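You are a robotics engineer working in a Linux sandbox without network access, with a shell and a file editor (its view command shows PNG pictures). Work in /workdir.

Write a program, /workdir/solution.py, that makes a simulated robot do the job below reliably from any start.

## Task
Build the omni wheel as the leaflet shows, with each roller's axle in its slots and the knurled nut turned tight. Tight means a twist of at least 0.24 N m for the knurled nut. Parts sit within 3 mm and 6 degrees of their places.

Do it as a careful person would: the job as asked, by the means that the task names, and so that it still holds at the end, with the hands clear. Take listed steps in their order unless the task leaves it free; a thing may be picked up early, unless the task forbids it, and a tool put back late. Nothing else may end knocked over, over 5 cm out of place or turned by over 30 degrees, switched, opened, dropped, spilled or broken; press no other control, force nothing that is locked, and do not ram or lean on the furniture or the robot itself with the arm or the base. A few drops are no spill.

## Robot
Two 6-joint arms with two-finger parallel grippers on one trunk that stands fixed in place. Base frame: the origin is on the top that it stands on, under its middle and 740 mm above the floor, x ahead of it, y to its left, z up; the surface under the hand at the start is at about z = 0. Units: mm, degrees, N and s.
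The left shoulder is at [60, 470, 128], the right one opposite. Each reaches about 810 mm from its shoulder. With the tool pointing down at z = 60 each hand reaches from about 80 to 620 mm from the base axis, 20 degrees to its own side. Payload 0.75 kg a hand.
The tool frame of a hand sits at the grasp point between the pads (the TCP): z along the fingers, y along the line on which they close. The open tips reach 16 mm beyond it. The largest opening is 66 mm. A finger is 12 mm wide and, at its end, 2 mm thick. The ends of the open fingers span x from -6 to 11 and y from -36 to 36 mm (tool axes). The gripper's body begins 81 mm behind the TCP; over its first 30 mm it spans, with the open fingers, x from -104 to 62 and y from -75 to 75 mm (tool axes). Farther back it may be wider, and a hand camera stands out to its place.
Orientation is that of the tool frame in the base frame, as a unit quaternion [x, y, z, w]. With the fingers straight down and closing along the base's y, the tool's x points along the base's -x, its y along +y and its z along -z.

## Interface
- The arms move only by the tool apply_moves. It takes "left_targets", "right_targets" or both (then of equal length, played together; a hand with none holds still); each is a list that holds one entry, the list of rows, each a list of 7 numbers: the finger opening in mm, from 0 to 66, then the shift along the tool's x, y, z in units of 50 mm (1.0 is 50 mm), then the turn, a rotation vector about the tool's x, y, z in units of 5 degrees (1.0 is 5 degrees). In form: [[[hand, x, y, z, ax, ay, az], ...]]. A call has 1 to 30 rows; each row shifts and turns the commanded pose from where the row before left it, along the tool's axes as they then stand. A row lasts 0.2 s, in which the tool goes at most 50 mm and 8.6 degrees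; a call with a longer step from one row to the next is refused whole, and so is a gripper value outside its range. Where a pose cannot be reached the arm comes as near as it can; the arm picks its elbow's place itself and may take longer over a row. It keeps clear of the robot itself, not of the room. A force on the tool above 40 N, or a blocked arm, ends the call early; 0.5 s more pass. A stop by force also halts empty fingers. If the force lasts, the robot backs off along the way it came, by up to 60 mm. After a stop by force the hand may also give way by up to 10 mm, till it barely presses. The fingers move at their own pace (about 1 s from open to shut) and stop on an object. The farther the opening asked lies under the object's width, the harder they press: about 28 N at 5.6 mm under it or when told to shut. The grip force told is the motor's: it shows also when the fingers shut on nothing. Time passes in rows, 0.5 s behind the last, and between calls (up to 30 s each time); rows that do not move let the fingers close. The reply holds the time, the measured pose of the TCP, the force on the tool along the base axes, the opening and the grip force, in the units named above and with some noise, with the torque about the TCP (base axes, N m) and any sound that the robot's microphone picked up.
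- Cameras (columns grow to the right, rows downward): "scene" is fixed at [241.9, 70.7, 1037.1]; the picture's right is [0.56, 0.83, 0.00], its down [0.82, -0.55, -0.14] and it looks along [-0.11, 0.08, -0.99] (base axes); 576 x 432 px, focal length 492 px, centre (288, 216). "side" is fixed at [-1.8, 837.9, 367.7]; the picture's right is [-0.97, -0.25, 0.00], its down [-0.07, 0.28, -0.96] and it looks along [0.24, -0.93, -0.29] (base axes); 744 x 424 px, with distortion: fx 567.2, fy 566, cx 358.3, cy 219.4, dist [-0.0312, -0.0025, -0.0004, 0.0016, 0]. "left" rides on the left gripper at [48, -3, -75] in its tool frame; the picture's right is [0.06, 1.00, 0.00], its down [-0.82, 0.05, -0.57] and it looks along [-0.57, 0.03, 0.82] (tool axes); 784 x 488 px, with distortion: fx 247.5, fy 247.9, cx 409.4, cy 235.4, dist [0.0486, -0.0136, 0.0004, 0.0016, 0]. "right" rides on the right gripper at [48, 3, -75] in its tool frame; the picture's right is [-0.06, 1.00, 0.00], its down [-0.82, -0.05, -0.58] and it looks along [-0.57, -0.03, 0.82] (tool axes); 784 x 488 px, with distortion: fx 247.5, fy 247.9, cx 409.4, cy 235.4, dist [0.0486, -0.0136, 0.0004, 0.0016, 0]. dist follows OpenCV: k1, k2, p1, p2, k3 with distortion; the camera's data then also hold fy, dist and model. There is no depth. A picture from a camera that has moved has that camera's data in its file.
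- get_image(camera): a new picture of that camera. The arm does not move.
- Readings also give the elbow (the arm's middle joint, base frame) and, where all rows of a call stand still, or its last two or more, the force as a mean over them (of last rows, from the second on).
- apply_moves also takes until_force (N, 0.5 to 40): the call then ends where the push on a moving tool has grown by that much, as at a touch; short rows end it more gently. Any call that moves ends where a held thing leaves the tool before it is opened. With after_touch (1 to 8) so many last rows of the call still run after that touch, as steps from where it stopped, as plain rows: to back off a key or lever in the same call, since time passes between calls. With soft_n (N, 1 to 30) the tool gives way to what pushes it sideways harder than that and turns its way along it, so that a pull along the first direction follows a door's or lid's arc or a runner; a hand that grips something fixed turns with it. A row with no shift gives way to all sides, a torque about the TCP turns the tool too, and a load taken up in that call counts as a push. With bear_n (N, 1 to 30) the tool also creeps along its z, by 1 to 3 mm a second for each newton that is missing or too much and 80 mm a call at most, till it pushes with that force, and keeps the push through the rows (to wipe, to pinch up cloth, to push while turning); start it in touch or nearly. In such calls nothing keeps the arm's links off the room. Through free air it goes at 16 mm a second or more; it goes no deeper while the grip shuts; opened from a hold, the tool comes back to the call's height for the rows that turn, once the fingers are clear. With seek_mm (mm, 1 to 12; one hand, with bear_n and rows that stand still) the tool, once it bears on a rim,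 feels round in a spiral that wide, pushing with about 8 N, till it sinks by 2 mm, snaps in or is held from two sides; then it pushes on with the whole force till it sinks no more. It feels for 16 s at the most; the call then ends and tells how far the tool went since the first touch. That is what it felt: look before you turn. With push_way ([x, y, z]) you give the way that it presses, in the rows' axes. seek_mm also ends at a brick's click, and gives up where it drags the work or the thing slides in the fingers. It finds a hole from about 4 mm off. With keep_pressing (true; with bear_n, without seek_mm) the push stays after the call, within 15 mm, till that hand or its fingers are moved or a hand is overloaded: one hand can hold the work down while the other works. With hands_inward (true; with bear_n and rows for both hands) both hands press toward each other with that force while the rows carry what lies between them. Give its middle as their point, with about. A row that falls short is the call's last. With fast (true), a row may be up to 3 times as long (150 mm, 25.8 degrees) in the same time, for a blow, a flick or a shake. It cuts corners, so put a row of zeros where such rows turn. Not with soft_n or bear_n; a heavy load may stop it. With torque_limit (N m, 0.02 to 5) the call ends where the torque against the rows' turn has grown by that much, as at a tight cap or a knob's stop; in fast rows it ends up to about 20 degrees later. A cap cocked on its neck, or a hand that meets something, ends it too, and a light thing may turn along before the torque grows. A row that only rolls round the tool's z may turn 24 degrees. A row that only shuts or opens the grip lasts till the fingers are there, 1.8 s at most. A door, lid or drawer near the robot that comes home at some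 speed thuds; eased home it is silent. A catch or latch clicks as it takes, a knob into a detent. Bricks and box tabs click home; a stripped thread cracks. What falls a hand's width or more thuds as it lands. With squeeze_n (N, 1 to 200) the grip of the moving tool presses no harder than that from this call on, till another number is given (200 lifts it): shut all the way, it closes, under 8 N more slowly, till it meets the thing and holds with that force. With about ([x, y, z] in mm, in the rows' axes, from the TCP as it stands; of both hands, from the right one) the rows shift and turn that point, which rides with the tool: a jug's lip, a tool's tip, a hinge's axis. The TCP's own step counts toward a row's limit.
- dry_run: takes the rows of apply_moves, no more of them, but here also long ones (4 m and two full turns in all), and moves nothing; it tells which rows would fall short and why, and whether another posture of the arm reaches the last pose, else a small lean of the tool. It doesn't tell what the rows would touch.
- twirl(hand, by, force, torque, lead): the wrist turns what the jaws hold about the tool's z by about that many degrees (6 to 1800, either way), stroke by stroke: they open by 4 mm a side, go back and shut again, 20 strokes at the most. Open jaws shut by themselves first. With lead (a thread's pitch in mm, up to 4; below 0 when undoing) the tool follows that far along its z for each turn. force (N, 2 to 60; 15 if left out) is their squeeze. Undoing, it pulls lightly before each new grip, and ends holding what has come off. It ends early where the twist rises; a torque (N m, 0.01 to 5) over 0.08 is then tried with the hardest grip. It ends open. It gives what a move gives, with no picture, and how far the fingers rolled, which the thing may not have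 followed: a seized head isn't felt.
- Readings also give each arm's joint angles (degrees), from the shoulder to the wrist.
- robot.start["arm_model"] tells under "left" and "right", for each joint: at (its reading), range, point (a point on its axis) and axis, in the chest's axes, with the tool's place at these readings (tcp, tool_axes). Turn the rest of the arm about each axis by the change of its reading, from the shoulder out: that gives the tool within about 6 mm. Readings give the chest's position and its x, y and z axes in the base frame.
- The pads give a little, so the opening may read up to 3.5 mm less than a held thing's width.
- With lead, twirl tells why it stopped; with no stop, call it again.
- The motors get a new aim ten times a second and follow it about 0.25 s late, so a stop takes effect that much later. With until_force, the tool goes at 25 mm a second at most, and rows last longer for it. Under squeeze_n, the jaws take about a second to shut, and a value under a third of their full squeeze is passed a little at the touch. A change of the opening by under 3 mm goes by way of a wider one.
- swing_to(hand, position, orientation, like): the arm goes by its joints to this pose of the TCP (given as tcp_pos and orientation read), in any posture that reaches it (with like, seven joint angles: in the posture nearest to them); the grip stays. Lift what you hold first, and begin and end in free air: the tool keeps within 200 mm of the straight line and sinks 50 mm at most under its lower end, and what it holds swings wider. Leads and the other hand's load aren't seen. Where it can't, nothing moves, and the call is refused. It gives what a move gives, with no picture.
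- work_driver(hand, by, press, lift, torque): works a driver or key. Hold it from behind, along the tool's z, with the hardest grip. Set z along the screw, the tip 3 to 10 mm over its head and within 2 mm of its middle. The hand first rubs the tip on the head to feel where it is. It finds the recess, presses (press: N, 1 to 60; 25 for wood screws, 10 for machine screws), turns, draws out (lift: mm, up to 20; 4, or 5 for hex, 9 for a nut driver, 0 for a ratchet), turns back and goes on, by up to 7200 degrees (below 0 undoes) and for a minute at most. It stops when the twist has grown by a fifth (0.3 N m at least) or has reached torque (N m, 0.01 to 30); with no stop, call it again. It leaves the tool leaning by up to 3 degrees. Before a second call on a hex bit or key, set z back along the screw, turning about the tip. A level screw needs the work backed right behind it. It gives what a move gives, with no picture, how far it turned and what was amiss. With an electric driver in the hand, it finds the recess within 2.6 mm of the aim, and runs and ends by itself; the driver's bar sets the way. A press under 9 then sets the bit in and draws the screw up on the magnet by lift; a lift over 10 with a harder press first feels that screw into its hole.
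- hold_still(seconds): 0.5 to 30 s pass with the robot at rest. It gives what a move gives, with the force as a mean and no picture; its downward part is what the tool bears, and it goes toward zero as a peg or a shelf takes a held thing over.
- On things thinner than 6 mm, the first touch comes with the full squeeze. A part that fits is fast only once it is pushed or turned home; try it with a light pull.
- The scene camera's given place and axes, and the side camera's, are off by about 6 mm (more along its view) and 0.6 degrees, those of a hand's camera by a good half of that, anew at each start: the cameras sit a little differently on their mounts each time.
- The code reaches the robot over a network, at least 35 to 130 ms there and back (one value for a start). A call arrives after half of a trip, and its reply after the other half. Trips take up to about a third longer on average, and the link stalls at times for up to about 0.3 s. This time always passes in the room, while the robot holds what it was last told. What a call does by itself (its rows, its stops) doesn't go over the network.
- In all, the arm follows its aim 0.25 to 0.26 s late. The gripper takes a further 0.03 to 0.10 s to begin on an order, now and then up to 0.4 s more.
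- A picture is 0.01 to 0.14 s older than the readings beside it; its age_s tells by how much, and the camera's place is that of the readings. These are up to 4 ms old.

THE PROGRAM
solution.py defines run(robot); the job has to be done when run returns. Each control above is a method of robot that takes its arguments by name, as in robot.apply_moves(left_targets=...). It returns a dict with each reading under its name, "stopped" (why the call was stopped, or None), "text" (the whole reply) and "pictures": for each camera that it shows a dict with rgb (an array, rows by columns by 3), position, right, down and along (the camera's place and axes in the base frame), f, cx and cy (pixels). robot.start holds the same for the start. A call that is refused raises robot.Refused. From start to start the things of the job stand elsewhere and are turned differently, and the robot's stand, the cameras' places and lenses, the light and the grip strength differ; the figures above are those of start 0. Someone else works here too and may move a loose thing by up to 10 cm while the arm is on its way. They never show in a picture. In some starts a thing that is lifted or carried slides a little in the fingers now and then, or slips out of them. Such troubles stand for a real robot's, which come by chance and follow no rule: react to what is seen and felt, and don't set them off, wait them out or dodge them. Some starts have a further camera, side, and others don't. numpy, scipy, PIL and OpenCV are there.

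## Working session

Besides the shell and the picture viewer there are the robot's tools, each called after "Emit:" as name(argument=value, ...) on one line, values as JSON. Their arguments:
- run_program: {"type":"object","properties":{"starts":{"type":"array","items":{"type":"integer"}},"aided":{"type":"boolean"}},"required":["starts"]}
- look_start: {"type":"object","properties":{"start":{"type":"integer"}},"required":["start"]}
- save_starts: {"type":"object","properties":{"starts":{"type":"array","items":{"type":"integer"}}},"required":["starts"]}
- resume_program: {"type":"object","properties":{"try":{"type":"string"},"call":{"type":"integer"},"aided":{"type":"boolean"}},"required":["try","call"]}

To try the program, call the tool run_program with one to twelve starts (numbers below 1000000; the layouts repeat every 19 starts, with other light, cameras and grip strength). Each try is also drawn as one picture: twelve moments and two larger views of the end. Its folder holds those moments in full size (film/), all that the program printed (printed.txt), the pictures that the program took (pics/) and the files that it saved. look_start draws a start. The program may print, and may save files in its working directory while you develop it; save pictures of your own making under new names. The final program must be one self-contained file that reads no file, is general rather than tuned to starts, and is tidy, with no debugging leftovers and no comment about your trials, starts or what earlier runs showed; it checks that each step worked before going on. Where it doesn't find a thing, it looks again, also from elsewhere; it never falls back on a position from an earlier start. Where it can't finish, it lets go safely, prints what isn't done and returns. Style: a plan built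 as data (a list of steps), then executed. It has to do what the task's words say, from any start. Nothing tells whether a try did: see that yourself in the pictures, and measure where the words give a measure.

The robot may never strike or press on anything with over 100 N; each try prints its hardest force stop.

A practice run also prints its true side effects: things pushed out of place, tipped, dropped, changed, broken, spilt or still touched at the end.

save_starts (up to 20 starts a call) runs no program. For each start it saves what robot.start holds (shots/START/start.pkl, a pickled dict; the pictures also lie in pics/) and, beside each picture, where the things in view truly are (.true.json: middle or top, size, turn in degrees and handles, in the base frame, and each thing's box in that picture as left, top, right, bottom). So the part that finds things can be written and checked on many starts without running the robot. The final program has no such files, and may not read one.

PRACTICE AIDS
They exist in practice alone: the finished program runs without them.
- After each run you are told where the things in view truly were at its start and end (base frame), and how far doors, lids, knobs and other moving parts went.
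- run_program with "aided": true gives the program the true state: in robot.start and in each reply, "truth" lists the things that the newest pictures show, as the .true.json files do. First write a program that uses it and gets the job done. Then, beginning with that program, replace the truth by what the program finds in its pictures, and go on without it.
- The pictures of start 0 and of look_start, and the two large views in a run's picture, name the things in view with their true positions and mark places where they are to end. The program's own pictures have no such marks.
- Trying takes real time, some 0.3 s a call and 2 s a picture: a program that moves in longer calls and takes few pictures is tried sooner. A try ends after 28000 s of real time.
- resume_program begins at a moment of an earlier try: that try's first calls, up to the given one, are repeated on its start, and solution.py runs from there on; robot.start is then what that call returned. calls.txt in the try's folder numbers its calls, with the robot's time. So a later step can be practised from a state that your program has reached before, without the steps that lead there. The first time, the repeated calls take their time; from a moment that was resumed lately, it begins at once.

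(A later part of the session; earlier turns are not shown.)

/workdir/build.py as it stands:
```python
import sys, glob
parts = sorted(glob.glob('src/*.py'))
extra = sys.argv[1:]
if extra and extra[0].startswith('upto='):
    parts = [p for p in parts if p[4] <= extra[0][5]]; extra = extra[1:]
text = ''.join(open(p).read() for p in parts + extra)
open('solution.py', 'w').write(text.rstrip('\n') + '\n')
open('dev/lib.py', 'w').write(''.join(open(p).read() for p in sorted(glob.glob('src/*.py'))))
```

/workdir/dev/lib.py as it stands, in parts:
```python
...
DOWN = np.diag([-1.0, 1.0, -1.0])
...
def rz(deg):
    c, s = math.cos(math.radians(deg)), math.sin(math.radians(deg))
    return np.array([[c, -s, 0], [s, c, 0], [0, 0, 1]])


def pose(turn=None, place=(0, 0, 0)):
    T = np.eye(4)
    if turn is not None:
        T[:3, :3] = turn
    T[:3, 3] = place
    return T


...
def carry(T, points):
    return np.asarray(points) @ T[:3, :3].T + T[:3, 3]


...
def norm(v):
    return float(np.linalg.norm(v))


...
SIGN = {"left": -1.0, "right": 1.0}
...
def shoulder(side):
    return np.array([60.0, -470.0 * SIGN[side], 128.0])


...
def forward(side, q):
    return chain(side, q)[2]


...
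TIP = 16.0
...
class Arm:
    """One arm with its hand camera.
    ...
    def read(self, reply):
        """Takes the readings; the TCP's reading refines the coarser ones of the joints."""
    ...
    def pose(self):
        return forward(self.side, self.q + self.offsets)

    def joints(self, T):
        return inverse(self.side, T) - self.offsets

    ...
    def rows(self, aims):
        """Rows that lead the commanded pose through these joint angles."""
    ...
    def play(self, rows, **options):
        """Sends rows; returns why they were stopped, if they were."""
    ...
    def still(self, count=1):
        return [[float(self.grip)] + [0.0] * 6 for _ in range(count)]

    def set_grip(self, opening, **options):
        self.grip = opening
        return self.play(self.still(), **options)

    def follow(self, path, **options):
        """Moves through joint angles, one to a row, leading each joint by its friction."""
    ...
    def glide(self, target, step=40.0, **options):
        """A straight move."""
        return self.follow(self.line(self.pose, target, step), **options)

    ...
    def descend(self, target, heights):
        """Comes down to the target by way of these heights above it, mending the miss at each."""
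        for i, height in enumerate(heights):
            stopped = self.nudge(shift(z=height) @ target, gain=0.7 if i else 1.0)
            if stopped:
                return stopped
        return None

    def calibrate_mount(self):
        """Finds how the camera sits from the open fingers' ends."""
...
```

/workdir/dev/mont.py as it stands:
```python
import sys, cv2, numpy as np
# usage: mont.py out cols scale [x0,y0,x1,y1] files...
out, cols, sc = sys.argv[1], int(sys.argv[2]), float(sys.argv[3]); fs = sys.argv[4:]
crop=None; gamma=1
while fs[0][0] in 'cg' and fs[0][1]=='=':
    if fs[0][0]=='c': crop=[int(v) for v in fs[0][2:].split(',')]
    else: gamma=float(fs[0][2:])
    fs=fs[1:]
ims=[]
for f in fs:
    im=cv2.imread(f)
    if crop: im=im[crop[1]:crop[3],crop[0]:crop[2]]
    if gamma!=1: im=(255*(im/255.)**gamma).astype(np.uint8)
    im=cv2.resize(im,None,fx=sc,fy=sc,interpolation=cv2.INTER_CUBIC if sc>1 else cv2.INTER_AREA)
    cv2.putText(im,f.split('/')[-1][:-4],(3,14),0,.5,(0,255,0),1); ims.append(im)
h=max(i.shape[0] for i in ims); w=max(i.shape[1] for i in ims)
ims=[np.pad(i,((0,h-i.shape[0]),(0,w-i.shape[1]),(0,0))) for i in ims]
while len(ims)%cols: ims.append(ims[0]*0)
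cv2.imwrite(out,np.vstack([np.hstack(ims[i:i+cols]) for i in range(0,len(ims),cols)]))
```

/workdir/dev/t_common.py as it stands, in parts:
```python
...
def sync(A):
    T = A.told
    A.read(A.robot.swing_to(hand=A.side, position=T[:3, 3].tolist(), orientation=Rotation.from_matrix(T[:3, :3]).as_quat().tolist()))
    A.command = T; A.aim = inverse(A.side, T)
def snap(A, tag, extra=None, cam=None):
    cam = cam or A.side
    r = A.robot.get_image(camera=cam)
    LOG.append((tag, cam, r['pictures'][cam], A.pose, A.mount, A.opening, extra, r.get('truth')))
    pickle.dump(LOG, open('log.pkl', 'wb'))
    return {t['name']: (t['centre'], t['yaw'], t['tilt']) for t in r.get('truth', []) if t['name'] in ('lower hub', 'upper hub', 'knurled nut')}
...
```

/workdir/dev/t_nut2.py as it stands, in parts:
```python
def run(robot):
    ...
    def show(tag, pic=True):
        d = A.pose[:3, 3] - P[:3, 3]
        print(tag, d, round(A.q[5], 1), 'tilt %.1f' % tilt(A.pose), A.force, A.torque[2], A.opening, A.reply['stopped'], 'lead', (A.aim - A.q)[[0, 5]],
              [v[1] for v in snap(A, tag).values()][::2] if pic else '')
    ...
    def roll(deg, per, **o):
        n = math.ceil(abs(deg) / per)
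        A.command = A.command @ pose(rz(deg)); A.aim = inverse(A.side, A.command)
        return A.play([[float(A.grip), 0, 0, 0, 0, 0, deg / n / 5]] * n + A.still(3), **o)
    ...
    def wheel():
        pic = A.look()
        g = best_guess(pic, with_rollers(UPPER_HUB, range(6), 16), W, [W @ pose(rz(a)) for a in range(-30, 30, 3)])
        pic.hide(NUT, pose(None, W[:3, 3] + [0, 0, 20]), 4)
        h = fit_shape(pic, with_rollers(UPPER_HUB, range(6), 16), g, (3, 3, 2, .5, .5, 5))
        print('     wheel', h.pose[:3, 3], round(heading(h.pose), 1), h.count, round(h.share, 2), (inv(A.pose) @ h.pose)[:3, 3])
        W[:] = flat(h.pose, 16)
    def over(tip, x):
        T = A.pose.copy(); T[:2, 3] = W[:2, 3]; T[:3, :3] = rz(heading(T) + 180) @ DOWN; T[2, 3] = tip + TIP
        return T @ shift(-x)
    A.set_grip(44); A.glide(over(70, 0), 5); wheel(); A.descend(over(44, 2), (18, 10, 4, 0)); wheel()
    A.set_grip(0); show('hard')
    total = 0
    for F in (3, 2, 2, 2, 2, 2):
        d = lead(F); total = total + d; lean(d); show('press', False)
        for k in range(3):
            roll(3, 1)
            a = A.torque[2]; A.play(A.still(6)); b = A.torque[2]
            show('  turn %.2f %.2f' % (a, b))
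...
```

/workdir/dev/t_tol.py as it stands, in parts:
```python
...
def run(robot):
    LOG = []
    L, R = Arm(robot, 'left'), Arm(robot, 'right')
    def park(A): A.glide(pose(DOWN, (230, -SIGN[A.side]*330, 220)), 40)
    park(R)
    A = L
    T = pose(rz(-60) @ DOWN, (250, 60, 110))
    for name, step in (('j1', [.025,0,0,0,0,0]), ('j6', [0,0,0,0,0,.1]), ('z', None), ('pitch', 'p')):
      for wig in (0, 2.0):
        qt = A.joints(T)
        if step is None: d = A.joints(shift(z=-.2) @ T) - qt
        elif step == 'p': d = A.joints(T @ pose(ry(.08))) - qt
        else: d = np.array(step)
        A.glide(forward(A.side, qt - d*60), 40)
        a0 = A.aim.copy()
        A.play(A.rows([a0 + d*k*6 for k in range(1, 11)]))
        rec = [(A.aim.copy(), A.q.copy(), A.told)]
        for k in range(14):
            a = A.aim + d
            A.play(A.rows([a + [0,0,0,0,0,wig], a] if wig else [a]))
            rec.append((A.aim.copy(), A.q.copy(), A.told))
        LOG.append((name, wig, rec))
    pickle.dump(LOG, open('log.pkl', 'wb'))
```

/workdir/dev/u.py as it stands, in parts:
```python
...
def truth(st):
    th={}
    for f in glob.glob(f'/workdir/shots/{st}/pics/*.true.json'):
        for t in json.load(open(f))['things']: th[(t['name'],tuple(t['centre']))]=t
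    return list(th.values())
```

View /workdir/v/hand2.png

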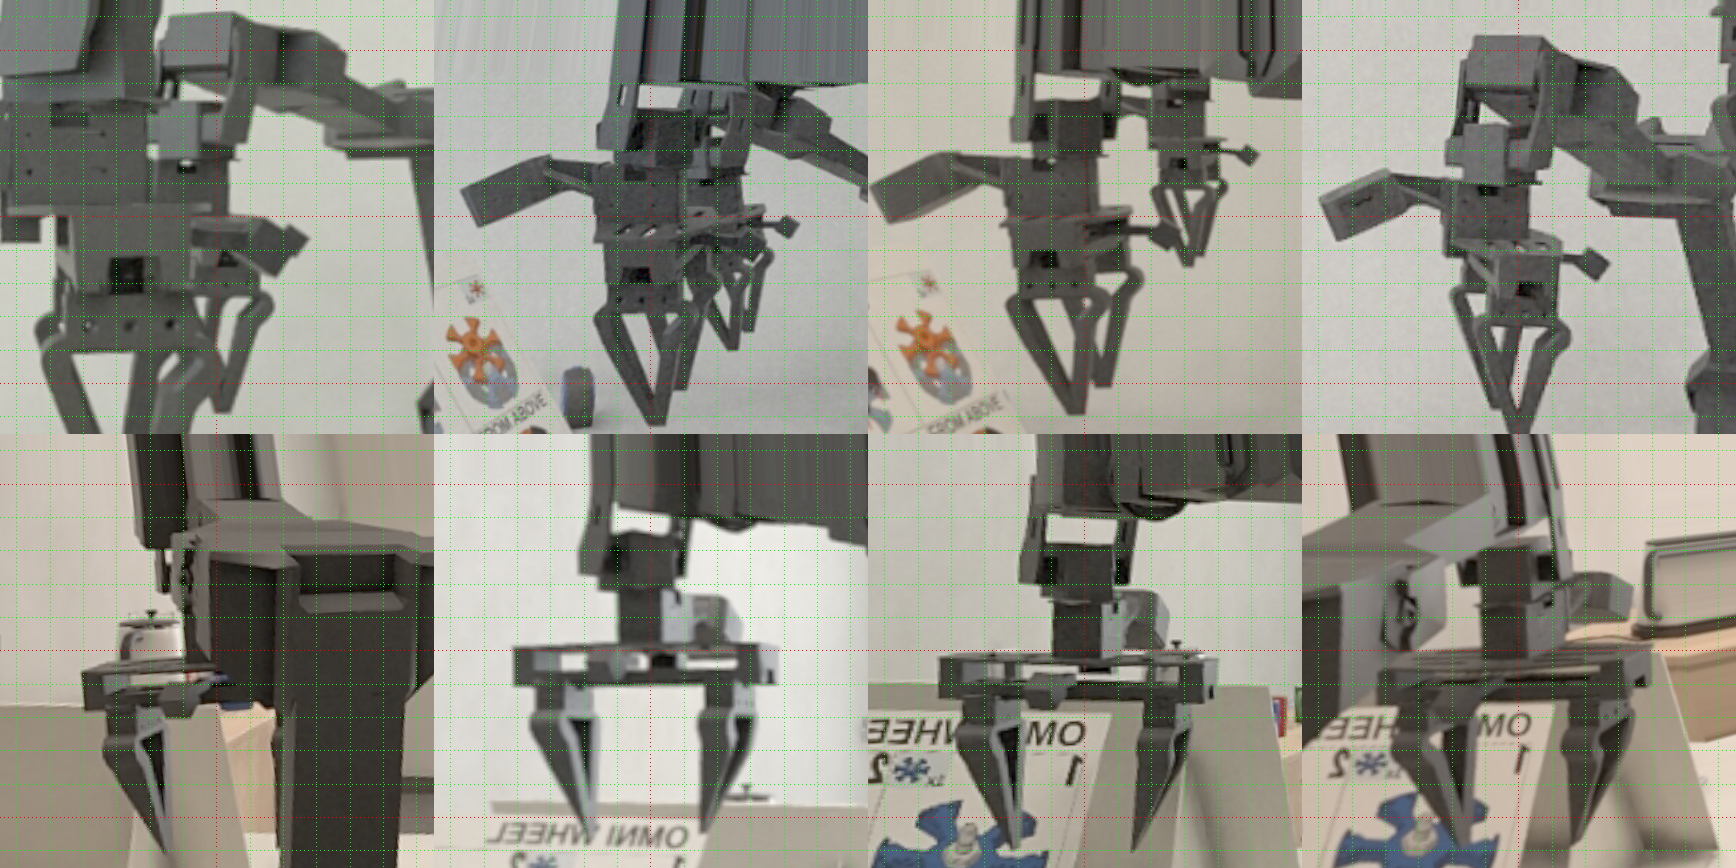

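```bash
cd /workdir
head -9 runs/010_start4/printed.txt
```

```text
mount True [ 44.16  -4.89 -73.46 -28.09 -26.24  83.49]
409 0.95 0.2 [ 0.   -0.11 -0.1   3.77 -0.14  0.  ]
396 0.92 0.6 [-0.    0.17 -0.62  3.8   0.29  1.75]
349 0.89 0.9 [-0.    0.08 -0.47  3.74  0.15  1.7 ]
481 0.85 1.4 [-0.    0.08 -0.47  3.71  0.15  1.71]
376 0.94 1.5 [-0.    0.05 -0.41  3.74  0.07  1.68]
hub [315.48  -1.26   0.  ] 20.826849366716317
roller [93.0, 149.0, 12.0] 86.0 [ 87.8  145.04  10.11] 84.7 68 1.0
 at grasp [-0.03  0.14  0.21 -0.07 -0.17  0.11] [-0.8 -1.2  3. ]
```

```bash
cd /workdir && python3 - <<'EOF'
s=open('/workdir/dev/t_nut2.py').read()
i=s.index("    A.set_grip(44); A.glide(over(70")
s=s[:i]+'''    B = Arm(robot, 'left'); sync(B); B.offsets = np.array([0.97, .05, -.41, 3.74, .07, 1.68])
    A.set_grip(44); A.glide(over(70, 0), 5)
    roll(115 - A.q[5], 24)
    wheel(); A.descend(over(41, 2), (18, 10, 4, 0)); wheel()
    A.set_grip(0); show('hard')
    hub = pose(rz(8), (316, -3, 0))
    spot = min((carry(hub @ pose(rz(30 + 60 * k)), [54, 0, 24]) for k in range(6)), key=lambda p: norm(p - shoulder('left')))
    def leaning(p, lean):
        def miss(x):
            T = forward('left', np.array([x[0], x[1], x[2], 0, x[3], 0]) + B.offsets)
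            return np.r_[carry(T, [8, 0, TIP]) - p, x[1] + x[2] + x[3] - (180 - lean)]
        x = least_squares(miss, B.q[[0, 1, 2, 4]]).x
        return np.array([x[0], x[1], x[2], 0, x[3], 0])
    def go(q, n):
        path = B.q + (q - B.q) * np.linspace(0, 1, n + 1)[1:, None]
        st = B.follow(path)
        print('  helper', st, B.q, 'tip', carry(B.pose, [8, 0, TIP]) - spot, B.force, B.opening)
    back = (shoulder('left') - spot) * [1, 1, 0]; back /= norm(back)
    B.grip = 0
    go(leaning(spot + 120 * back + [0, 0, 110], 0), 14)
    go(leaning(spot + 60 * back + [0, 0, 80], 50), 14)
    go(leaning(spot + [0, 0, 22], 50), 8)
    for h in (12, 5, 0):
        q = leaning(spot + [0, 0, h], 50); lead_ = B.aim - B.q
        B.play(B.rows(B.q + (q - B.q) * np.linspace(0, 1, 5)[1:, None] + lead_))
        print('  helper', B.q, 'tip', carry(B.pose, [8, 0, TIP]) - spot, B.force)
    snap(A, 'x', None, 'side')
    z = carry(forward('left', B.q), [8, 0, TIP])[2]
    J = np.array([carry(forward('left', B.q + .01 * e), [8, 0, TIP])[2] - z for e in np.eye(6)]) * 100 * 57.3 / 1000
    d = -J * np.array([0, .36, .22, 0, 1.3, 0])
    for F in (6, 6, 6):
        a = B.aim.copy(); B.play(B.rows([a + F * d * k / 3 for k in (1, 2, 3)]) + B.still(3))
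        print('  helper', B.reply['stopped'], B.q, 'tip', carry(B.pose, [8, 0, TIP]) - spot, B.force, B.torque)
    snap(A, 'x', None, 'side')
    for k in range(12):
        roll(3, 1)
        show('  turn')
    print(A.reply['text'][-300:])
    snap(A, 'x', None, 'side')
    B.read(A.reply); print('  helper', B.q, 'tip', carry(B.pose, [8, 0, TIP]) - spot, B.force, B.torque)
    A.set_grip(50)
    a = B.aim.copy(); B.play(B.rows([a - 18 * d * k / 3 for k in (1, 2, 3)]))
    go(leaning(spot + [0, 0, 22], 50), 6)
    go(leaning(spot + 60 * back + [0, 0, 80], 50), 8)
    go(leaning(spot + 120 * back + [0, 0, 110], 0), 14)
'''
open('/workdir/dev/t_nut3.py','w').write(s)
EOF
python3 build.py dev/t_common.py dev/t_state.py dev/t_nut3.py
```

```text
(no output)
```

Emit:
resume_program(try="017_start4", call=329, aided=true)

```text
start 4: the program ran to its end; ended at 523 s after 53 calls; force stops 0; side effects: none; picture: runs/021_start4/film.png
truly, at the start (base frame, mm): lower hub middle [323.0, 7.0, 23.0], turned 22.0 degrees; roller middle [93.0, 149.0, 12.0], turned 86.0 degrees; roller middle [336.0, 121.0, 12.0], turned -11.0 degrees; roller middle [191.0, 48.0, 12.0], turned 12.0 degrees; roller middle [345.0, 355.0, 12.0], turned 32.0 degrees; roller middle [203.0, 359.0, 12.0], turned -53.0 degrees; roller middle [424.0, 209.0, 12.0], turned -71.0 degrees; upper hub middle [310.0, -191.0, 10.0], turned -37.0 degrees; knurled nut middle [313.0, -312.0, 8.0], turned 82.0 degrees; roller holder middle [305.0, 230.0, 10.0], turned -90.0 degrees; leaflet middle [587.0, 16.0, 133.0], turned -85.0 degrees; parts bin middle [590.0, 500.0, 63.0], turned -90.0 degrees
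truly, at the end (base frame, mm): lower hub middle [316.0, -2.0, 23.0], turned -23.0 degrees; roller middle [365.0, -21.0, 13.0], turned 67.0 degrees; roller middle [358.0, 30.0, 13.0], turned -53.0 degrees; roller middle [309.0, 50.0, 13.0], turned -174.0 degrees; roller middle [268.0, 18.0, 13.0], turned -113.0 degrees; roller middle [270.0, 330.0, 12.0], turned 68.0 degrees; roller middle [324.0, -54.0, 13.0], turned -173.0 degrees; upper hub middle [316.0, -2.0, 26.0], turned -83.0 degrees; knurled nut middle [316.0, -2.0, 43.0], turned -102.0 degrees; roller holder middle [305.0, 230.0, 10.0], turned -90.0 degrees; leaflet middle [587.0, 16.0, 133.0], turned -85.0 degrees
.4]
  helper [ 58.62  15.52 125.55  -1.   -11.06   1.1 ] tip [ 0.19 -1.71  0.66] [-1.  -0.8  4.1]
  helper None [ 58.66  16.75 126.03  -0.   -10.46   0.1 ] tip [ -3.22   4.53 -14.31] [-1.   0.5  1.5] [-0.21 -0.13  0.  ]
  helper None [ 58.77  17.33 126.34   1.3   -9.59  -1.1 ] tip [ -6.47   9.33 -23.38] [-0.6 -2.9  7.6] [0.03 0.07 0.09]
  helper None [ 58.8   17.31 126.24   2.1   -9.29  -1.9 ] tip [ -6.35   9.46 -23.41] [ 3.1 -2.1 12.6] [-0.49 -0.38 -0.05]
  turn [ -5.44 -11.41 -12.71] 117.2 tilt 0.3 [1.1 1.6 3.9] 0.1 32.4 None lead [0.06 1.08] [6.0, -73.0]
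  turn [ -5.44 -11.5  -12.69] 120.1 tilt 0.3 [-4.2 -5.7  1.4] 0.09 32.4 None lead [0.03 1.18] [3.0, -76.0]
  turn [ -5.73 -11.28 -12.67] 123.5 tilt 0.4 [-4.1 -5.6  3.3] 0.05 32.4 None lead [-0.05  0.78] [0.0, -79.0]
  turn [ -5.93 -11.19 -12.7 ] 126.5 tilt 0.4 [-6.2 -8.1 -0.6] 0.07 32.4 None lead [-0.04  0.78] [-3.0, -82.0]
  turn [ -6.22 -11.27 -12.57] 129.5 tilt 0.5 [-3.6 -5.3  1.8] 0.06 32.4 None lead [-0.1   0.78] [-6.0, -85.0]
  turn [ -6.41 -11.07 -12.58] 132.2 tilt 0.5 [-4.2 -6.6  0.8] 0.09 32.4 None lead [-0.13  1.08] [-8.0, -88.0]
  turn [ -6.52 -10.88 -12.61] 135.3 tilt 0.6 [-5.8 -9.   0.3] 0.09 32.4 None lead [-0.1   0.98] [-11.0, -91.0]
  turn [ -6.02 -10.98 -12.68] 137.9 tilt 0.5 [-0.1  0.7  4.7] 0.2 32.4 None lead [-0.09  1.38] [-14.0, -93.0]
  turn [ -6.21 -10.88 -12.68] 140.8 tilt 0.5 [0.5 0.6 4.9] 0.2 32.4 None lead [-0.11  1.48] [-16.0, -96.0]
  turn [ -6.32 -10.78 -12.71] 143.8 tilt 0.5 [-0.3  1.7  5.1] 0.17 32.4 None lead [-0.09  1.48] [-19.0, -98.0]
  turn [ -6.11 -10.96 -12.75] 147.3 tilt 0.5 [2.4 3.4 6.1] 0.19 32.4 None lead [-0.14  0.98] [-21.0, -101.0]
  turn [ -6.22 -10.86 -12.87] 150.2 tilt 0.4 [0.2 0.8 3.7] 0.17 32.0 None lead [-0.12  1.08] [-23.0, -102.0]
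g: 32.0
right_grasp_force: 32.9
right_joint angles: [59.5, 39.8, 0.0, 62.8, 4.1, 78.3, 150.2]
right_elbow: [181.0, -265.0, 320.0]
right joints allow a turn about the tool's z of: [20.0, -320.0]
chest position: [-0.1, -0.0, 127.9]
chest axes: [[1.0, 0.0, 0.0002], [0.0, 1.0, 0.0], [-0.0002, 0.0, 1.0]]
  helper [ 58.81  17.29 126.11   2.3   -8.96  -1.9 ] tip [ -6.46   9.36 -23.33] [ 2.2 -3.2 15.5] [-0.18 -0.15 -0.07]
  helper None [ 58.5   12.02 125.57  -1.3   -6.78   1.3 ] tip [-2.33  2.84 18.27] [-1.1  0.  -5.6] 0.0
  helper None [ 58.31  -5.77 134.08   1.4    1.73  -1.4 ] tip [-31.43  51.54  79.9 ] [ 4.5 -7.1 -2.7] 0.0
  helper None [ 56.38   4.83 100.84  -0.41  75.26   0.1 ] tip [-62.41 106.   103.27] [-4.3  6.9 -3. ] 0.0
```

```bash
cd /workdir && cat runs/021_start4/printed.txt | head -24; ls runs/021_start4/pics | grep side.png
```

```text
     wheel [329.66 -11.03  16.89] 6.9 202 0.79 [-1.84 -1.34 77.86]
     wheel [330.23 -11.29  16.77] 6.8 250 0.83 [ 2.98  1.04 37.77]
hard [ -4.92 -11.79 -12.35] 114.8 tilt 0.4 [2.6 3.7 7.3] 0.03 32.4 None lead [0.02 0.48] [8.0, -71.0]
  helper None [ 55.99   5.23 100.56   0.19  75.38  -0.3 ] tip [-61.53 105.23 102.24] [-4.6  6.  -2.8] 0.0
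  helper None [ 58.29  -6.15 134.29  -2.     2.14   2.2 ] tip [-32.11  53.59  80.15] [ 4.6 -7.8 -1.3] 0.0
  helper None [ 58.47  12.61 125.64  -1.1   -6.95   1.3 ] tip [-2.56  3.76 13.39] [-4.6  7.1  2.1] 0.0
  helper [ 58.6   13.48 125.51   1.5   -8.87  -1.8 ] tip [ 0.34  0.51 12.05] [-2.4  6.3  2.3]
  helper [ 58.84  14.47 125.47   0.1  -10.79  -0.3 ] tip [ 0.04 -3.66  9.28] [-1.5  0.2  3.4]
  helper [ 58.62  15.52 125.55  -1.   -11.06   1.1 ] tip [ 0.19 -1.71  0.66] [-1.  -0.8  4.1]
  helper None [ 58.66  16.75 126.03  -0.   -10.46   0.1 ] tip [ -3.22   4.53 -14.31] [-1.   0.5  1.5] [-0.21 -0.13  0.  ]
  helper None [ 58.77  17.33 126.34   1.3   -9.59  -1.1 ] tip [ -6.47   9.33 -23.38] [-0.6 -2.9  7.6] [0.03 0.07 0.09]
  helper None [ 58.8   17.31 126.24   2.1   -9.29  -1.9 ] tip [ -6.35   9.46 -23.41] [ 3.1 -2.1 12.6] [-0.49 -0.38 -0.05]
  turn [ -5.44 -11.41 -12.71] 117.2 tilt 0.3 [1.1 1.6 3.9] 0.1 32.4 None lead [0.06 1.08] [6.0, -73.0]
  turn [ -5.44 -11.5  -12.69] 120.1 tilt 0.3 [-4.2 -5.7  1.4] 0.09 32.4 None lead [0.03 1.18] [3.0, -76.0]
  turn [ -5.73 -11.28 -12.67] 123.5 tilt 0.4 [-4.1 -5.6  3.3] 0.05 32.4 None lead [-0.05  0.78] [0.0, -79.0]
  turn [ -5.93 -11.19 -12.7 ] 126.5 tilt 0.4 [-6.2 -8.1 -0.6] 0.07 32.4 None lead [-0.04  0.78] [-3.0, -82.0]
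  turn [ -6.22 -11.27 -12.57] 129.5 tilt 0.5 [-3.6 -5.3  1.8] 0.06 32.4 None lead [-0.1   0.78] [-6.0, -85.0]
  turn [ -6.41 -11.07 -12.58] 132.2 tilt 0.5 [-4.2 -6.6  0.8] 0.09 32.4 None lead [-0.13  1.08] [-8.0, -88.0]
  turn [ -6.52 -10.88 -12.61] 135.3 tilt 0.6 [-5.8 -9.   0.3] 0.09 32.4 None lead [-0.1   0.98] [-11.0, -91.0]
  turn [ -6.02 -10.98 -12.68] 137.9 tilt 0.5 [-0.1  0.7  4.7] 0.2 32.4 None lead [-0.09  1.38] [-14.0, -93.0]
  turn [ -6.21 -10.88 -12.68] 140.8 tilt 0.5 [0.5 0.6 4.9] 0.2 32.4 None lead [-0.11  1.48] [-16.0, -96.0]
  turn [ -6.32 -10.78 -12.71] 143.8 tilt 0.5 [-0.3  1.7  5.1] 0.17 32.4 None lead [-0.09  1.48] [-19.0, -98.0]
  turn [ -6.11 -10.96 -12.75] 147.3 tilt 0.5 [2.4 3.4 6.1] 0.19 32.4 None lead [-0.14  0.98] [-21.0, -101.0]
  turn [ -6.22 -10.86 -12.87] 150.2 tilt 0.4 [0.2 0.8 3.7] 0.17 32.0 None lead [-0.12  1.08] [-23.0, -102.0]
395_side.png
399_side.png
425_side.png
```

```bash
cd /workdir && python3 dev/mont.py v/a.png 2 1.2 g=0.7 runs/021_start4/pics/395_side.png runs/021_start4/pics/399_side.png runs/021_start4/pics/425_side.png runs/021_start4/pics/401_right.png; ls runs/021_start4/pics | tail -12; ls runs/021_start4/film
```

```text
416_right.json
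416_right.png
418_right.json
418_right.png
420_right.json
420_right.png
422_right.json
422_right.png
424_right.json
424_right.png
425_side.json
425_side.png
00_450s.png
01_450s.png
02_476s.png
03_476s.png
04_476s.png
05_476s.png
06_502s.png
07_502s.png
08_502s.png
09_502s.png
10_523s.png
11_523s.png
```

View /workdir/v/a.png

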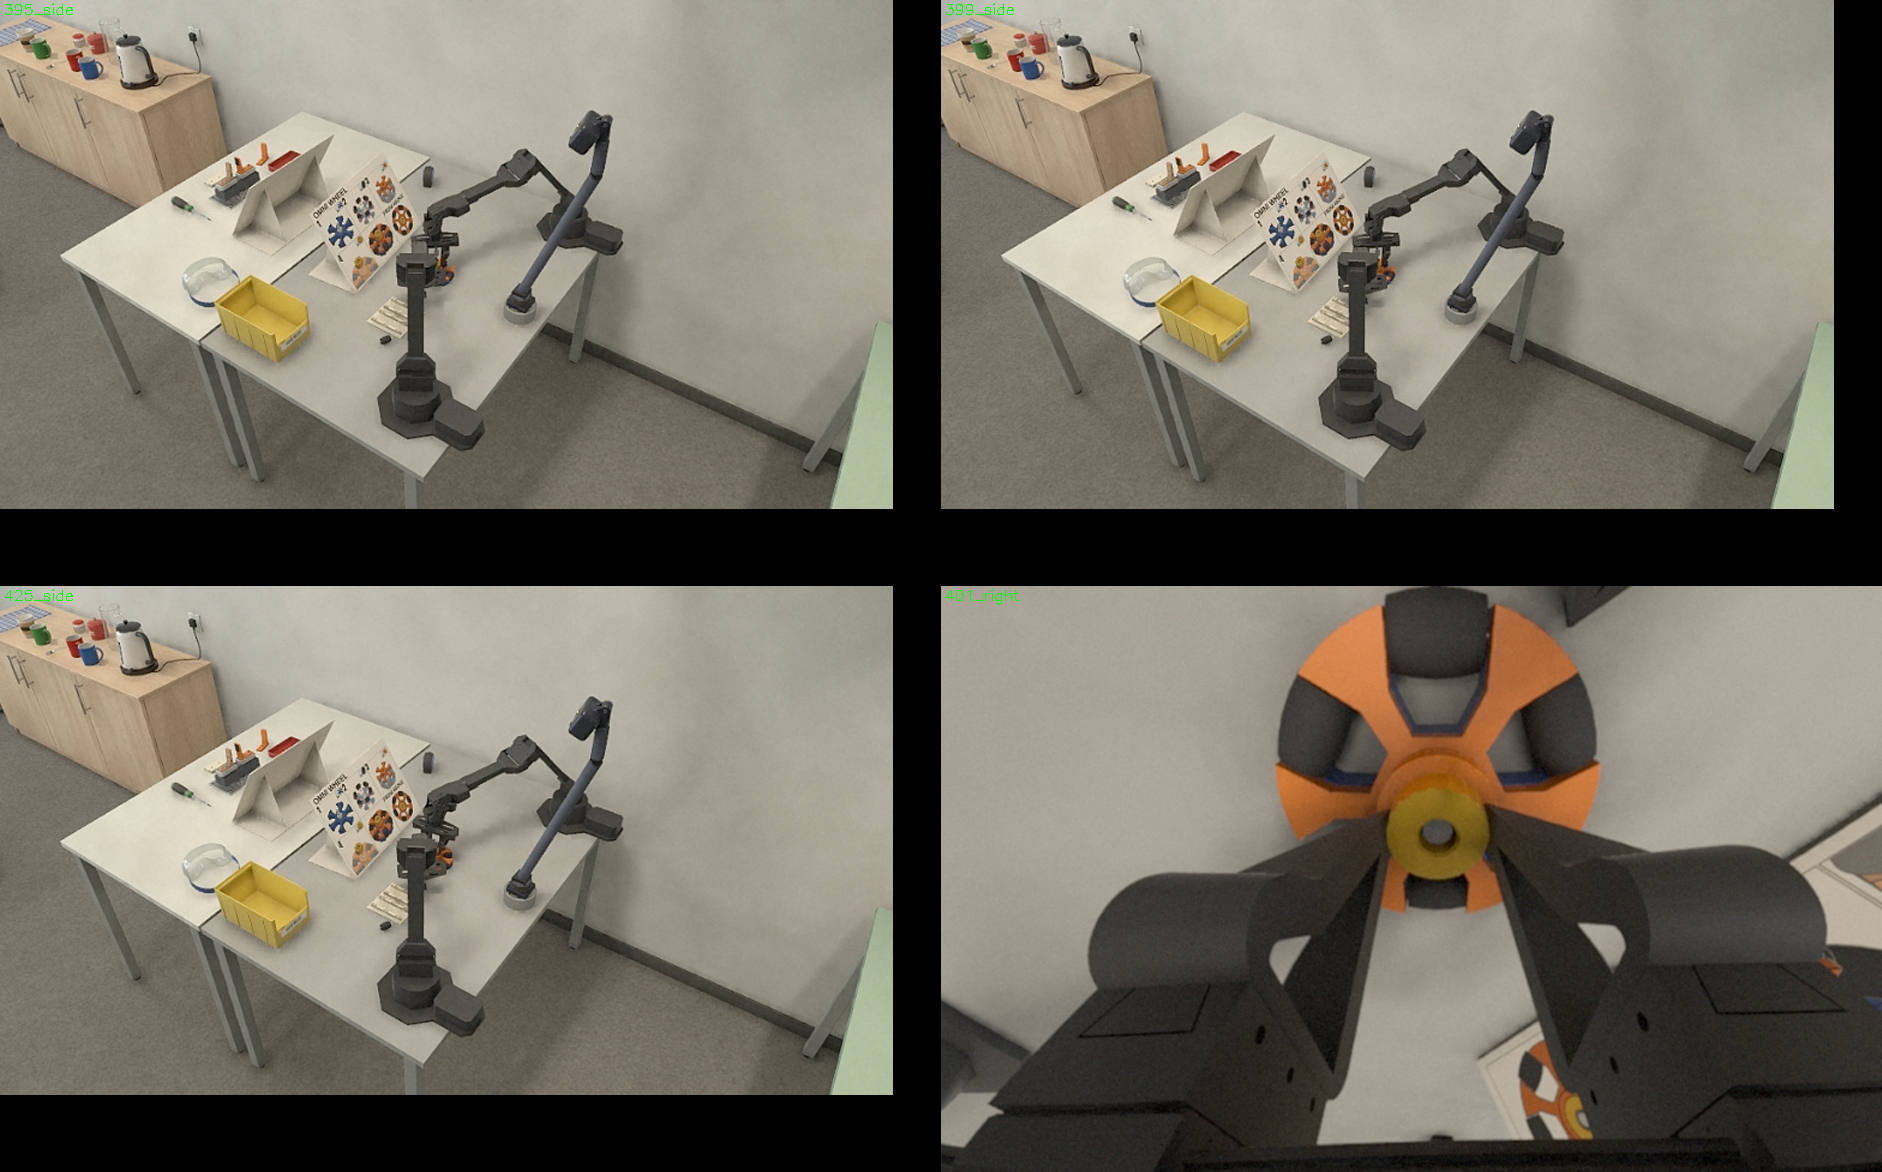

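```bash
cd /workdir && python3 - <<'EOF'
s=open('/workdir/dev/t_nut3.py').read()
s=s.replace("[54, 0, 24]","[51, 0, 24]").replace("hub = pose(rz(8), (316, -3, 0))","hub = pose(rz(8), (317.8, -6.2, 0))").replace("for h in (12, 5, 0):","for h in (12, 5, -1, -7):").replace("over(41, 2)","over(42, 2)")
s=s.replace("    snap(A, 'x', None, 'side')\n    z =","    snap(A, 'x')\n    z =").replace("range(12)","range(14)").replace("    snap(A, 'x', None, 'side')\n","")
open('/workdir/dev/t_nut3.py','w').write(s)
EOF
python3 build.py dev/t_common.py dev/t_state.py dev/t_nut3.py
```

```text
(no output)
```

Emit:
resume_program(try="017_start4", call=329, aided=true)

```text
start 4: the program ran to its end; ended at 528 s after 56 calls; force stops 0; side effects: ow nut is still touched; picture: runs/022_start4/film.png
truly, at the start (base frame, mm): lower hub middle [323.0, 7.0, 23.0], turned 22.0 degrees; roller middle [93.0, 149.0, 12.0], turned 86.0 degrees; roller middle [336.0, 121.0, 12.0], turned -11.0 degrees; roller middle [191.0, 48.0, 12.0], turned 12.0 degrees; roller middle [345.0, 355.0, 12.0], turned 32.0 degrees; roller middle [203.0, 359.0, 12.0], turned -53.0 degrees; roller middle [424.0, 209.0, 12.0], turned -71.0 degrees; upper hub middle [310.0, -191.0, 10.0], turned -37.0 degrees; knurled nut middle [313.0, -312.0, 8.0], turned 82.0 degrees; roller holder middle [305.0, 230.0, 10.0], turned -90.0 degrees; leaflet middle [587.0, 16.0, 133.0], turned -85.0 degrees; parts bin middle [590.0, 500.0, 63.0], turned -90.0 degrees
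truly, at the end (base frame, mm): lower hub middle [308.0, 0.0, 23.0], turned 3.0 degrees; roller middle [361.0, 3.0, 13.0], turned 93.0 degrees; roller middle [333.0, 46.0, 13.0], turned -27.0 degrees; roller middle [280.0, 44.0, 13.0], turned -147.0 degrees; roller middle [256.0, -3.0, 13.0], turned -87.0 degrees; roller middle [270.0, 330.0, 12.0], turned 68.0 degrees; roller middle [337.0, -43.0, 13.0], turned -147.0 degrees; upper hub middle [308.0, 0.0, 26.0], turned -57.0 degrees; knurled nut middle [308.0, 0.0, 43.0], turned -87.0 degrees; roller holder middle [305.0, 230.0, 10.0], turned -90.0 degrees; leaflet middle [587.0, 16.0, 133.0], turned -85.0 degrees
.3] [-0.44 -0.17  0.08]
  helper None [ 58.79  16.96 124.52   0.6  -12.47   0.  ] tip [ 1.75 -2.12 -1.46] [ 4.5 -5.2 22.9] [-0.43 -0.25 -0.03]
  helper None [ 58.78  16.86 124.28   0.8  -11.69   0.  ] tip [ 1.71 -1.92 -1.42] [ 3.2 -4.7 33.4] [-0.64 -0.25  0.04]
  turn [ -5.92 -11.1  -12.71] 116.2 tilt 0.5 [ -7.8 -10.2   0.2] 0.14 32.4 None lead [-0.05  1.34] [9.0, -71.0]
  turn [ -6.13 -11.2  -13.13] 119.1 tilt 0.6 [2.5 5.1 8.4] 0.19 32.0 None lead [-0.03  1.44] [8.0, -71.0]
  turn [ -6.43 -11.1  -13.13] 121.9 tilt 0.6 [1.7 3.6 5. ] 0.29 32.0 None lead [-0.06  1.64] [8.0, -73.0]
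  turn [ -6.63 -10.79 -13.03] 125.0 tilt 0.5 [2.4 5.3 7.6] 0.31 32.0 None lead [-0.09  1.54] [8.0, -75.0]
  turn [ -7.03 -10.59 -13.05] 127.7 tilt 0.6 [1.2 3.1 4.8] 0.32 32.0 None lead [-0.1   1.84] [8.0, -78.0]
  turn [ -7.43 -10.57 -12.95] 130.6 tilt 0.5 [-0.5  2.6  6.7] 0.31 32.0 None lead [-0.14  1.94] [7.0, -80.0]
  turn [ -7.82 -10.46 -12.95] 133.6 tilt 0.6 [0.8 3.7 7.1] 0.38 32.0 None lead [-0.18  1.94] [7.0, -82.0]
  turn [ -9.01 -10.33 -13.14] 136.5 tilt 0.7 [-4.4 -5.6  1.5] 0.37 32.0 None lead [-0.33  2.04] [6.0, -84.0]
  turn [ -9.61  -9.71 -13.26] 138.7 tilt 0.6 [-1.3  3.   6.9] 0.58 32.0 None lead [-0.39  2.84] [5.0, -85.0]
  turn [-11.    -9.27 -13.35] 141.6 tilt 0.7 [-1.6  1.7  6.4] 0.67 32.0 None lead [-0.55  2.94] [4.0, -86.0]
  turn [-11.5   -9.37 -13.48] 144.9 tilt 0.7 [-3.2 -0.8  5.1] 0.56 32.4 None lead [-0.55  2.64] [3.0, -87.0]
  turn [-12.21  -9.18 -13.32] 147.9 tilt 0.9 [-4.5 -0.4  2.3] 0.53 32.8 None lead [-0.55  2.64] [3.0, -88.0]
  turn [-12.71  -8.88 -13.45] 151.0 tilt 0.9 [-4.7 -0.8  3.3] 0.46 32.8 None lead [-0.58  2.54] [2.0, -88.0]
  turn [-13.21  -8.36 -13.65] 154.5 tilt 0.9 [-2.4  2.1  4. ] 0.41 32.8 None lead [-0.65  2.04] [2.0, -88.0]

right_grasp_force: 33.5
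right_joint angles: [60.0, 39.7, 0.0, 63.2, 4.8, 78.4, 154.5]
right_elbow: [179.1, -264.1, 321.1]
right joints allow a turn about the tool's z of: [20.0, -330.0]
chest position: [-0.1, -0.0, 127.9]
chest axes: [[1.0, 0.0, 0.0004], [0.0, 1.0, 0.0001], [-0.0004, -0.0001, 1.0]]
  helper [ 58.38  16.75 124.31   0.7  -11.17  -0.1 ] tip [ 3.86  0.83 -2.07] [ 5.  -3.8 35.6] [-0.28 -0.1   0.  ]
  helper None [ 58.69  13.2  124.34   0.3   -7.19  -0.1 ] tip [-1.74  2.43 17.2 ] [-0.1  0.9 -7. ] 0.0
  helper None [ 58.32  -4.48 132.96  -6.8    1.63   6.9 ] tip [-29.76  52.95  78.24] [ 4.5 -7.5 -2.4] 0.0
  helper None [56.28  6.4  98.72  0.19 75.87 -0.2 ] tip [-61.3  104.1  103.72] [-5.6  7.6 -3.4] 0.0
```

```bash
cd /workdir && cat runs/022_start4/printed.txt | head -14; f=$(ls runs/022_start4/pics/*right.png); set -- $f; python3 dev/mont.py v/a.png 3 1.4 g=0.7 c=200,0,620,300 $4 $5 $6 ${10} ${14} ${18}
```

```text
     wheel [329.64 -11.11  16.95] 6.9 199 0.79 [-2.25 -1.38 77.16]
     wheel [330.1  -11.39  16.68] 6.8 257 0.85 [ 2.66  1.88 37.44]
hard [ -6.03 -12.2  -12.5 ] 114.4 tilt 0.5 [-4.6 -7.7  1. ] -0.03 32.8 None lead [0.01 0.14] [8.0, -71.0]
  helper None [56.09  6.4  99.02  0.19 75.72 -0.2 ] tip [-60.78 105.57 102.23] [-4.6  7.4 -1.4] 0.0
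  helper None [ 58.37  -4.84 132.86  -0.     2.33   0.1 ] tip [-31.41  53.18  79.65] [ 4.9 -6.6 -0.9] 0.0
  helper None [ 58.56  13.45 124.1   -2.3   -6.07   2.6 ] tip [-2.73  3.79 13.5 ] [-3.2  6.7  3.6] 0.0
  helper [ 58.69  14.47 123.95   1.    -8.69  -1.2 ] tip [ 1.17 -0.81 12.93] [-2.7  4.9  2.8]
  helper [ 58.88  15.45 123.97   1.7  -10.08  -1.7 ] tip [ 1.36 -2.63  8.12] [0.4 1.3 4.9]
  helper [ 58.9   16.3  124.19  -1.6  -10.78   1.3 ] tip [-1.08 -2.89  1.53] [ 0.5 -3.4  5. ]
  helper [ 58.75  16.97 124.5   -0.2  -12.58   0.4 ] tip [ 1.81 -2.55 -1.13] [ 0.7 -1.2  9.3]
  helper None [ 58.85  16.98 124.56   0.9  -12.69  -0.7 ] tip [ 1.76 -2.39 -1.26] [ 0.2 -4.4 14.3] [-0.44 -0.17  0.08]
  helper None [ 58.79  16.96 124.52   0.6  -12.47   0.  ] tip [ 1.75 -2.12 -1.46] [ 4.5 -5.2 22.9] [-0.43 -0.25 -0.03]
  helper None [ 58.78  16.86 124.28   0.8  -11.69   0.  ] tip [ 1.71 -1.92 -1.42] [ 3.2 -4.7 33.4] [-0.64 -0.25  0.04]
  turn [ -5.92 -11.1  -12.71] 116.2 tilt 0.5 [ -7.8 -10.2   0.2] 0.14 32.4 None lead [-0.05  1.34] [9.0, -71.0]
```

View /workdir/v/a.png

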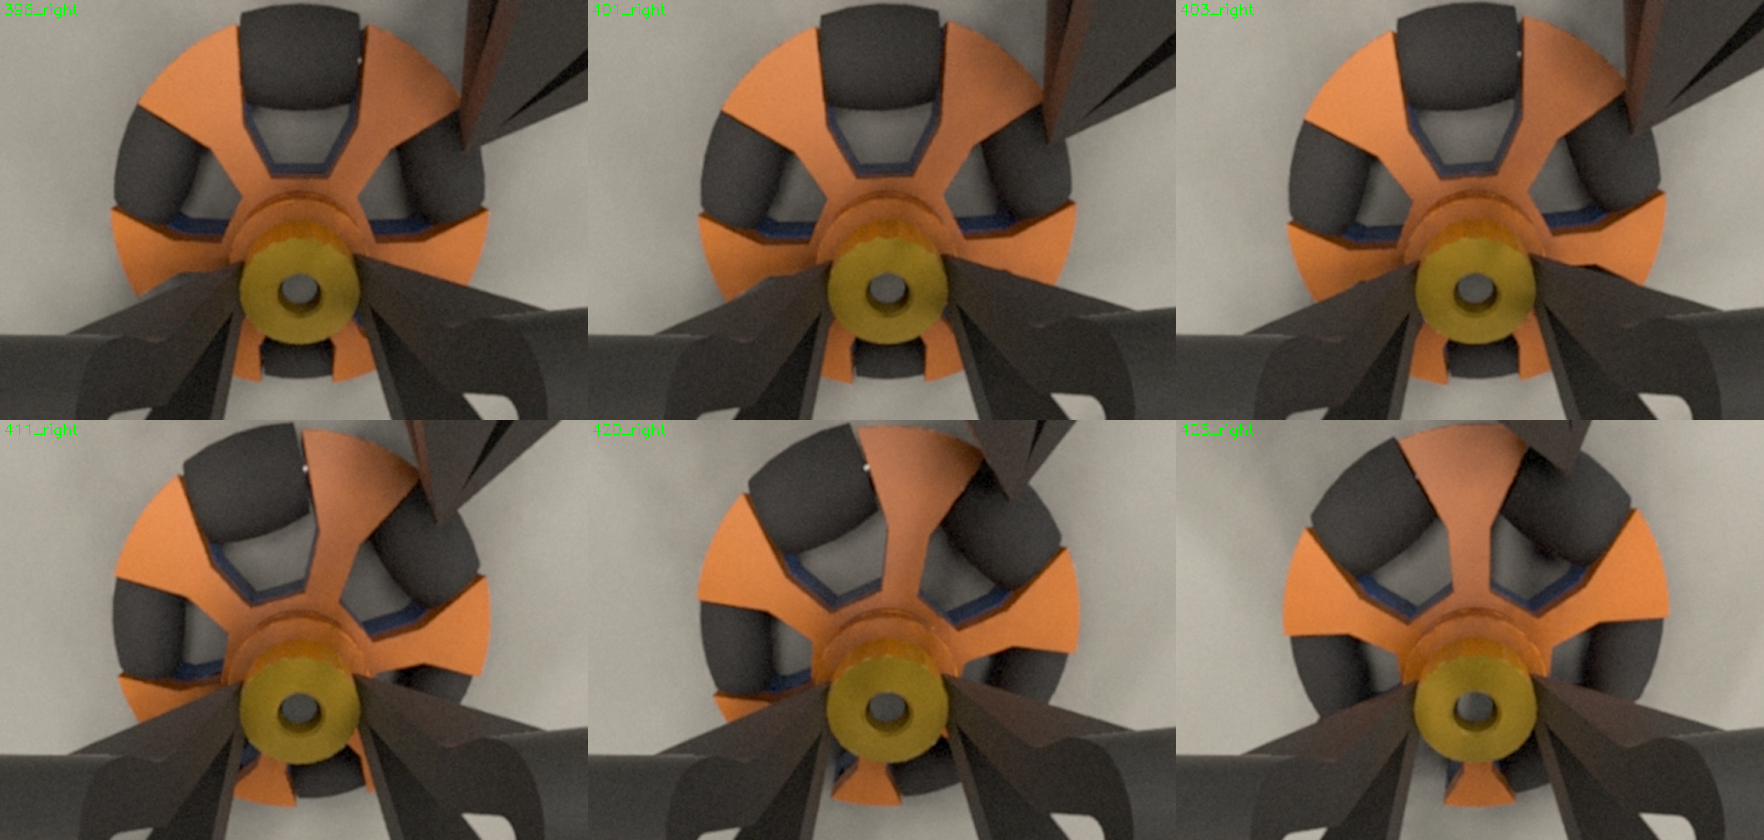

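```bash
cd /workdir
cat > dev/lay.py <<'EOF'
from u import *
for st in range(19):
    S=pickle.load(open(f'../shots/{st}/start.pkl','rb')); th=truth(st)
    g=lambda n:[t for t in th if t['name']==n]
    c=lambda n:[tuple(int(v) for v in t['centre'][:2]) for t in g(n)]
    print(st, 'L',np.round(S['left_tcp_pos']),np.round(S['left_joint angles'][5:]),'R',np.round(S['right_tcp_pos']),'leaf',c('leaflet'),g('leaflet')[0]['yaw'],'hub',c('lower hub'),'up',c('upper hub'),'nut',c('knurled nut'),'bin',c('parts bin'), len(g('roller')), np.round(S['pictures']['scene']['position']))
EOF
cd dev && python3 lay.py; cd ..; cat > dev/t_data.py <<'EOF'
def run(robot):
    th = {}
    for t in robot.start['truth']: th.setdefault(t['name'], []).append(t)
    L, R = Arm(robot, 'left'), Arm(robot, 'right')
    def jgo(A, q, step=8):
        n = max(1, math.ceil(np.abs(q - A.q).max() / step), math.ceil(norm(forward(A.side, q)[:3, 3] - A.told[:3, 3]) / 40))
        st = A.follow(A.q + (q - A.q) * np.linspace(0, 1, n + 1)[1:, None])
        if st: print(st)
    for A in (L, R):
        T = A.pose.copy(); T[0, 3] = min(T[0, 3], 270); T[2, 3] = min(max(T[2, 3], 200), 260)
        if A.joints(T)[2] > 40: A.glide(T)
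        jgo(A, A.joints(pose(DOWN, (270, -SIGN[A.side] * 470, 250))))
    snap(L, 'park', None, 'scene')
    for A in (L, R):
        A.calibrate_mount()
        for a in (-135, -45, 45, 135):
            q = A.q.copy(); q[5] = a; jgo(A, q); snap(A, 'around')
    for t in th['roller']:
        if t['centre'][2] > 14:
            c = t['centre']
            jgo(L, L.joints(pose(DOWN, (200, 250, 150))))
            for a in (0, 90, 180):
                T = pose(rz(t['yaw'] + a) @ DOWN, (c[0], c[1], 70))
                jgo(L, L.joints(T)); snap(L, 'holder')
EOF
python3 build.py dev/t_common.py dev/t_data.py
```

```text
0 L [301. 291. 322.] [108.  36.] R [350. -55. 214.] leaf [(477, -19)] -95.0 hub [(173, -14)] up [(257, -190)] nut [(184, -312)] bin [(490, 500)] 6 [ 242.   71. 1037.]
1 L [418. 290. 215.] [90. 27.] R [342. -94. 214.] leaf [(491, -48)] -91.0 hub [(203, -40)] up [(138, -259)] nut [(259, -351)] bin [(540, 500)] 6 [-126.  450.  815.]
2 L [321. 150. 236.] [96. 51.] R [ 337. -108.  214.] leaf [(580, -25)] -87.0 hub [(347, -62)] up [(82, -176)] nut [(347, -226)] bin [] 6 [ 174.  113. 1014.]
3 L [264. 325. 325.] [108.  35.] R [289.   3. 212.] leaf [(430, 2)] -88.0 hub [(150, 16)] up [(190, -189)] nut [(16, -125)] bin [(440, 500)] 6 [-133.  165. 1018.]
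4 L [361. 212. 215.] [90. 40.] R [ 338. -105.  214.] leaf [(587, 16)] -85.0 hub [(323, 7)] up [(310, -191)] nut [(313, -312)] bin [(590, 500)] 6 [ 224. -158. 1368.]
5 L [340. 103. 213.] [96. 53.] R [ 343. -240.  267.] leaf [(569, -66)] -94.0 hub [(266, -76)] up [(210, -348)] nut [(388, -88)] bin [(590, 400)] 6 [ 440.   19. 1370.]
6 L [283. 214. 287.] [101.  49.] R [348. -69. 214.] leaf [(525, -48)] -80.0 hub [(209, 72)] up [(213, -140)] nut [(287, -357)] bin [] 6 [-125.   51. 1043.]
7 L [322. 269. 291.] [102.  38.] R [349. -62. 212.] leaf [(582, -14)] -90.0 hub [(334, 14)] up [(381, -200)] nut [(224, -337)] bin [(590, 500)] 6 [-119.  -60. 1002.]
8 L [372. 191. 215.] [92. 42.] R [276. -91. 270.] leaf [(463, -65)] -88.0 hub [(243, -57)] up [(240, -260)] nut [(108, -346)] bin [(490, 450)] 6 [-46.  39. 994.]
9 L [395. 385. 258.] [96. 14.] R [290.  -1. 212.] leaf [(550, 78)] -94.0 hub [(217, 71)] up [(201, -198)] nut [(390, -135)] bin [(540, 550)] 6 [   4.  -12. 1029.]
10 L [344. 339. 269.] [97. 25.] R [ 396. -470.  204.] leaf [(501, -128)] -81.0 hub [(194, -27)] up [(253, -263)] nut [(55, -168)] bin [(540, 450)] 6 [-118.  -37. 1084.]
11 L [309. 174. 268.] [100.  50.] R [ 327. -135.  215.] leaf [(531, -131)] -88.0 hub [(303, 5)] up [(275, -174)] nut [(185, -373)] bin [(540, 450)] 6 [ 111. -101. 1073.]
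12 L [336. 249. 276.] [100.  39.] R [346. -74. 213.] leaf [(537, -10)] -95.0 hub [(252, 77)] up [(257, -146)] nut [(58, -265)] bin [(540, 550)] 6 [  -5.  233. 1017.]
13 L [324. 142. 214.] [92. 51.] R [ 326. -137.  214.] leaf [(572, -45)] -94.0 hub [(305, 20)] up [(309, -155)] nut [(389, -297)] bin [] 6 [ 427. -213.  984.]
14 L [327. 135. 215.] [93. 51.] R [ 327. -136.  215.] leaf [(604, -73)] -88.0 hub [(312, -129)] up [(310, -369)] nut [(168, -243)] bin [(590, 400)] 6 [ -13. -123. 1060.]
15 L [268. 232. 334.] [110.  49.] R [351. -48. 213.] leaf [(591, -46)] -89.0 hub [(364, -10)] up [(154, -130)] nut [(393, -280)] bin [] 6 [ -74.  -60. 1388.]
16 L [343. 240. 244.] [94. 39.] R [353. -33. 213.] leaf [(606, 47)] -92.0 hub [(285, 11)] up [(337, -158)] nut [(150, -277)] bin [(590, 500)] 6 [  28.    2. 1023.]
17 L [376. 184. 214.] [92. 42.] R [284. -59. 243.] leaf [(532, -10)] -89.0 hub [(247, -18)] up [(214, -245)] nut [(384, -263)] bin [(540, 450)] 6 [ 553.  203. 1321.]
18 L [310. 281. 306.] [104.  37.] R [289. -18. 213.] leaf [(574, 5)] -97.0 hub [(260, 36)] up [(316, -171)] nut [(165, -254)] bin [] 6 [ -13.  111. 1029.]
```

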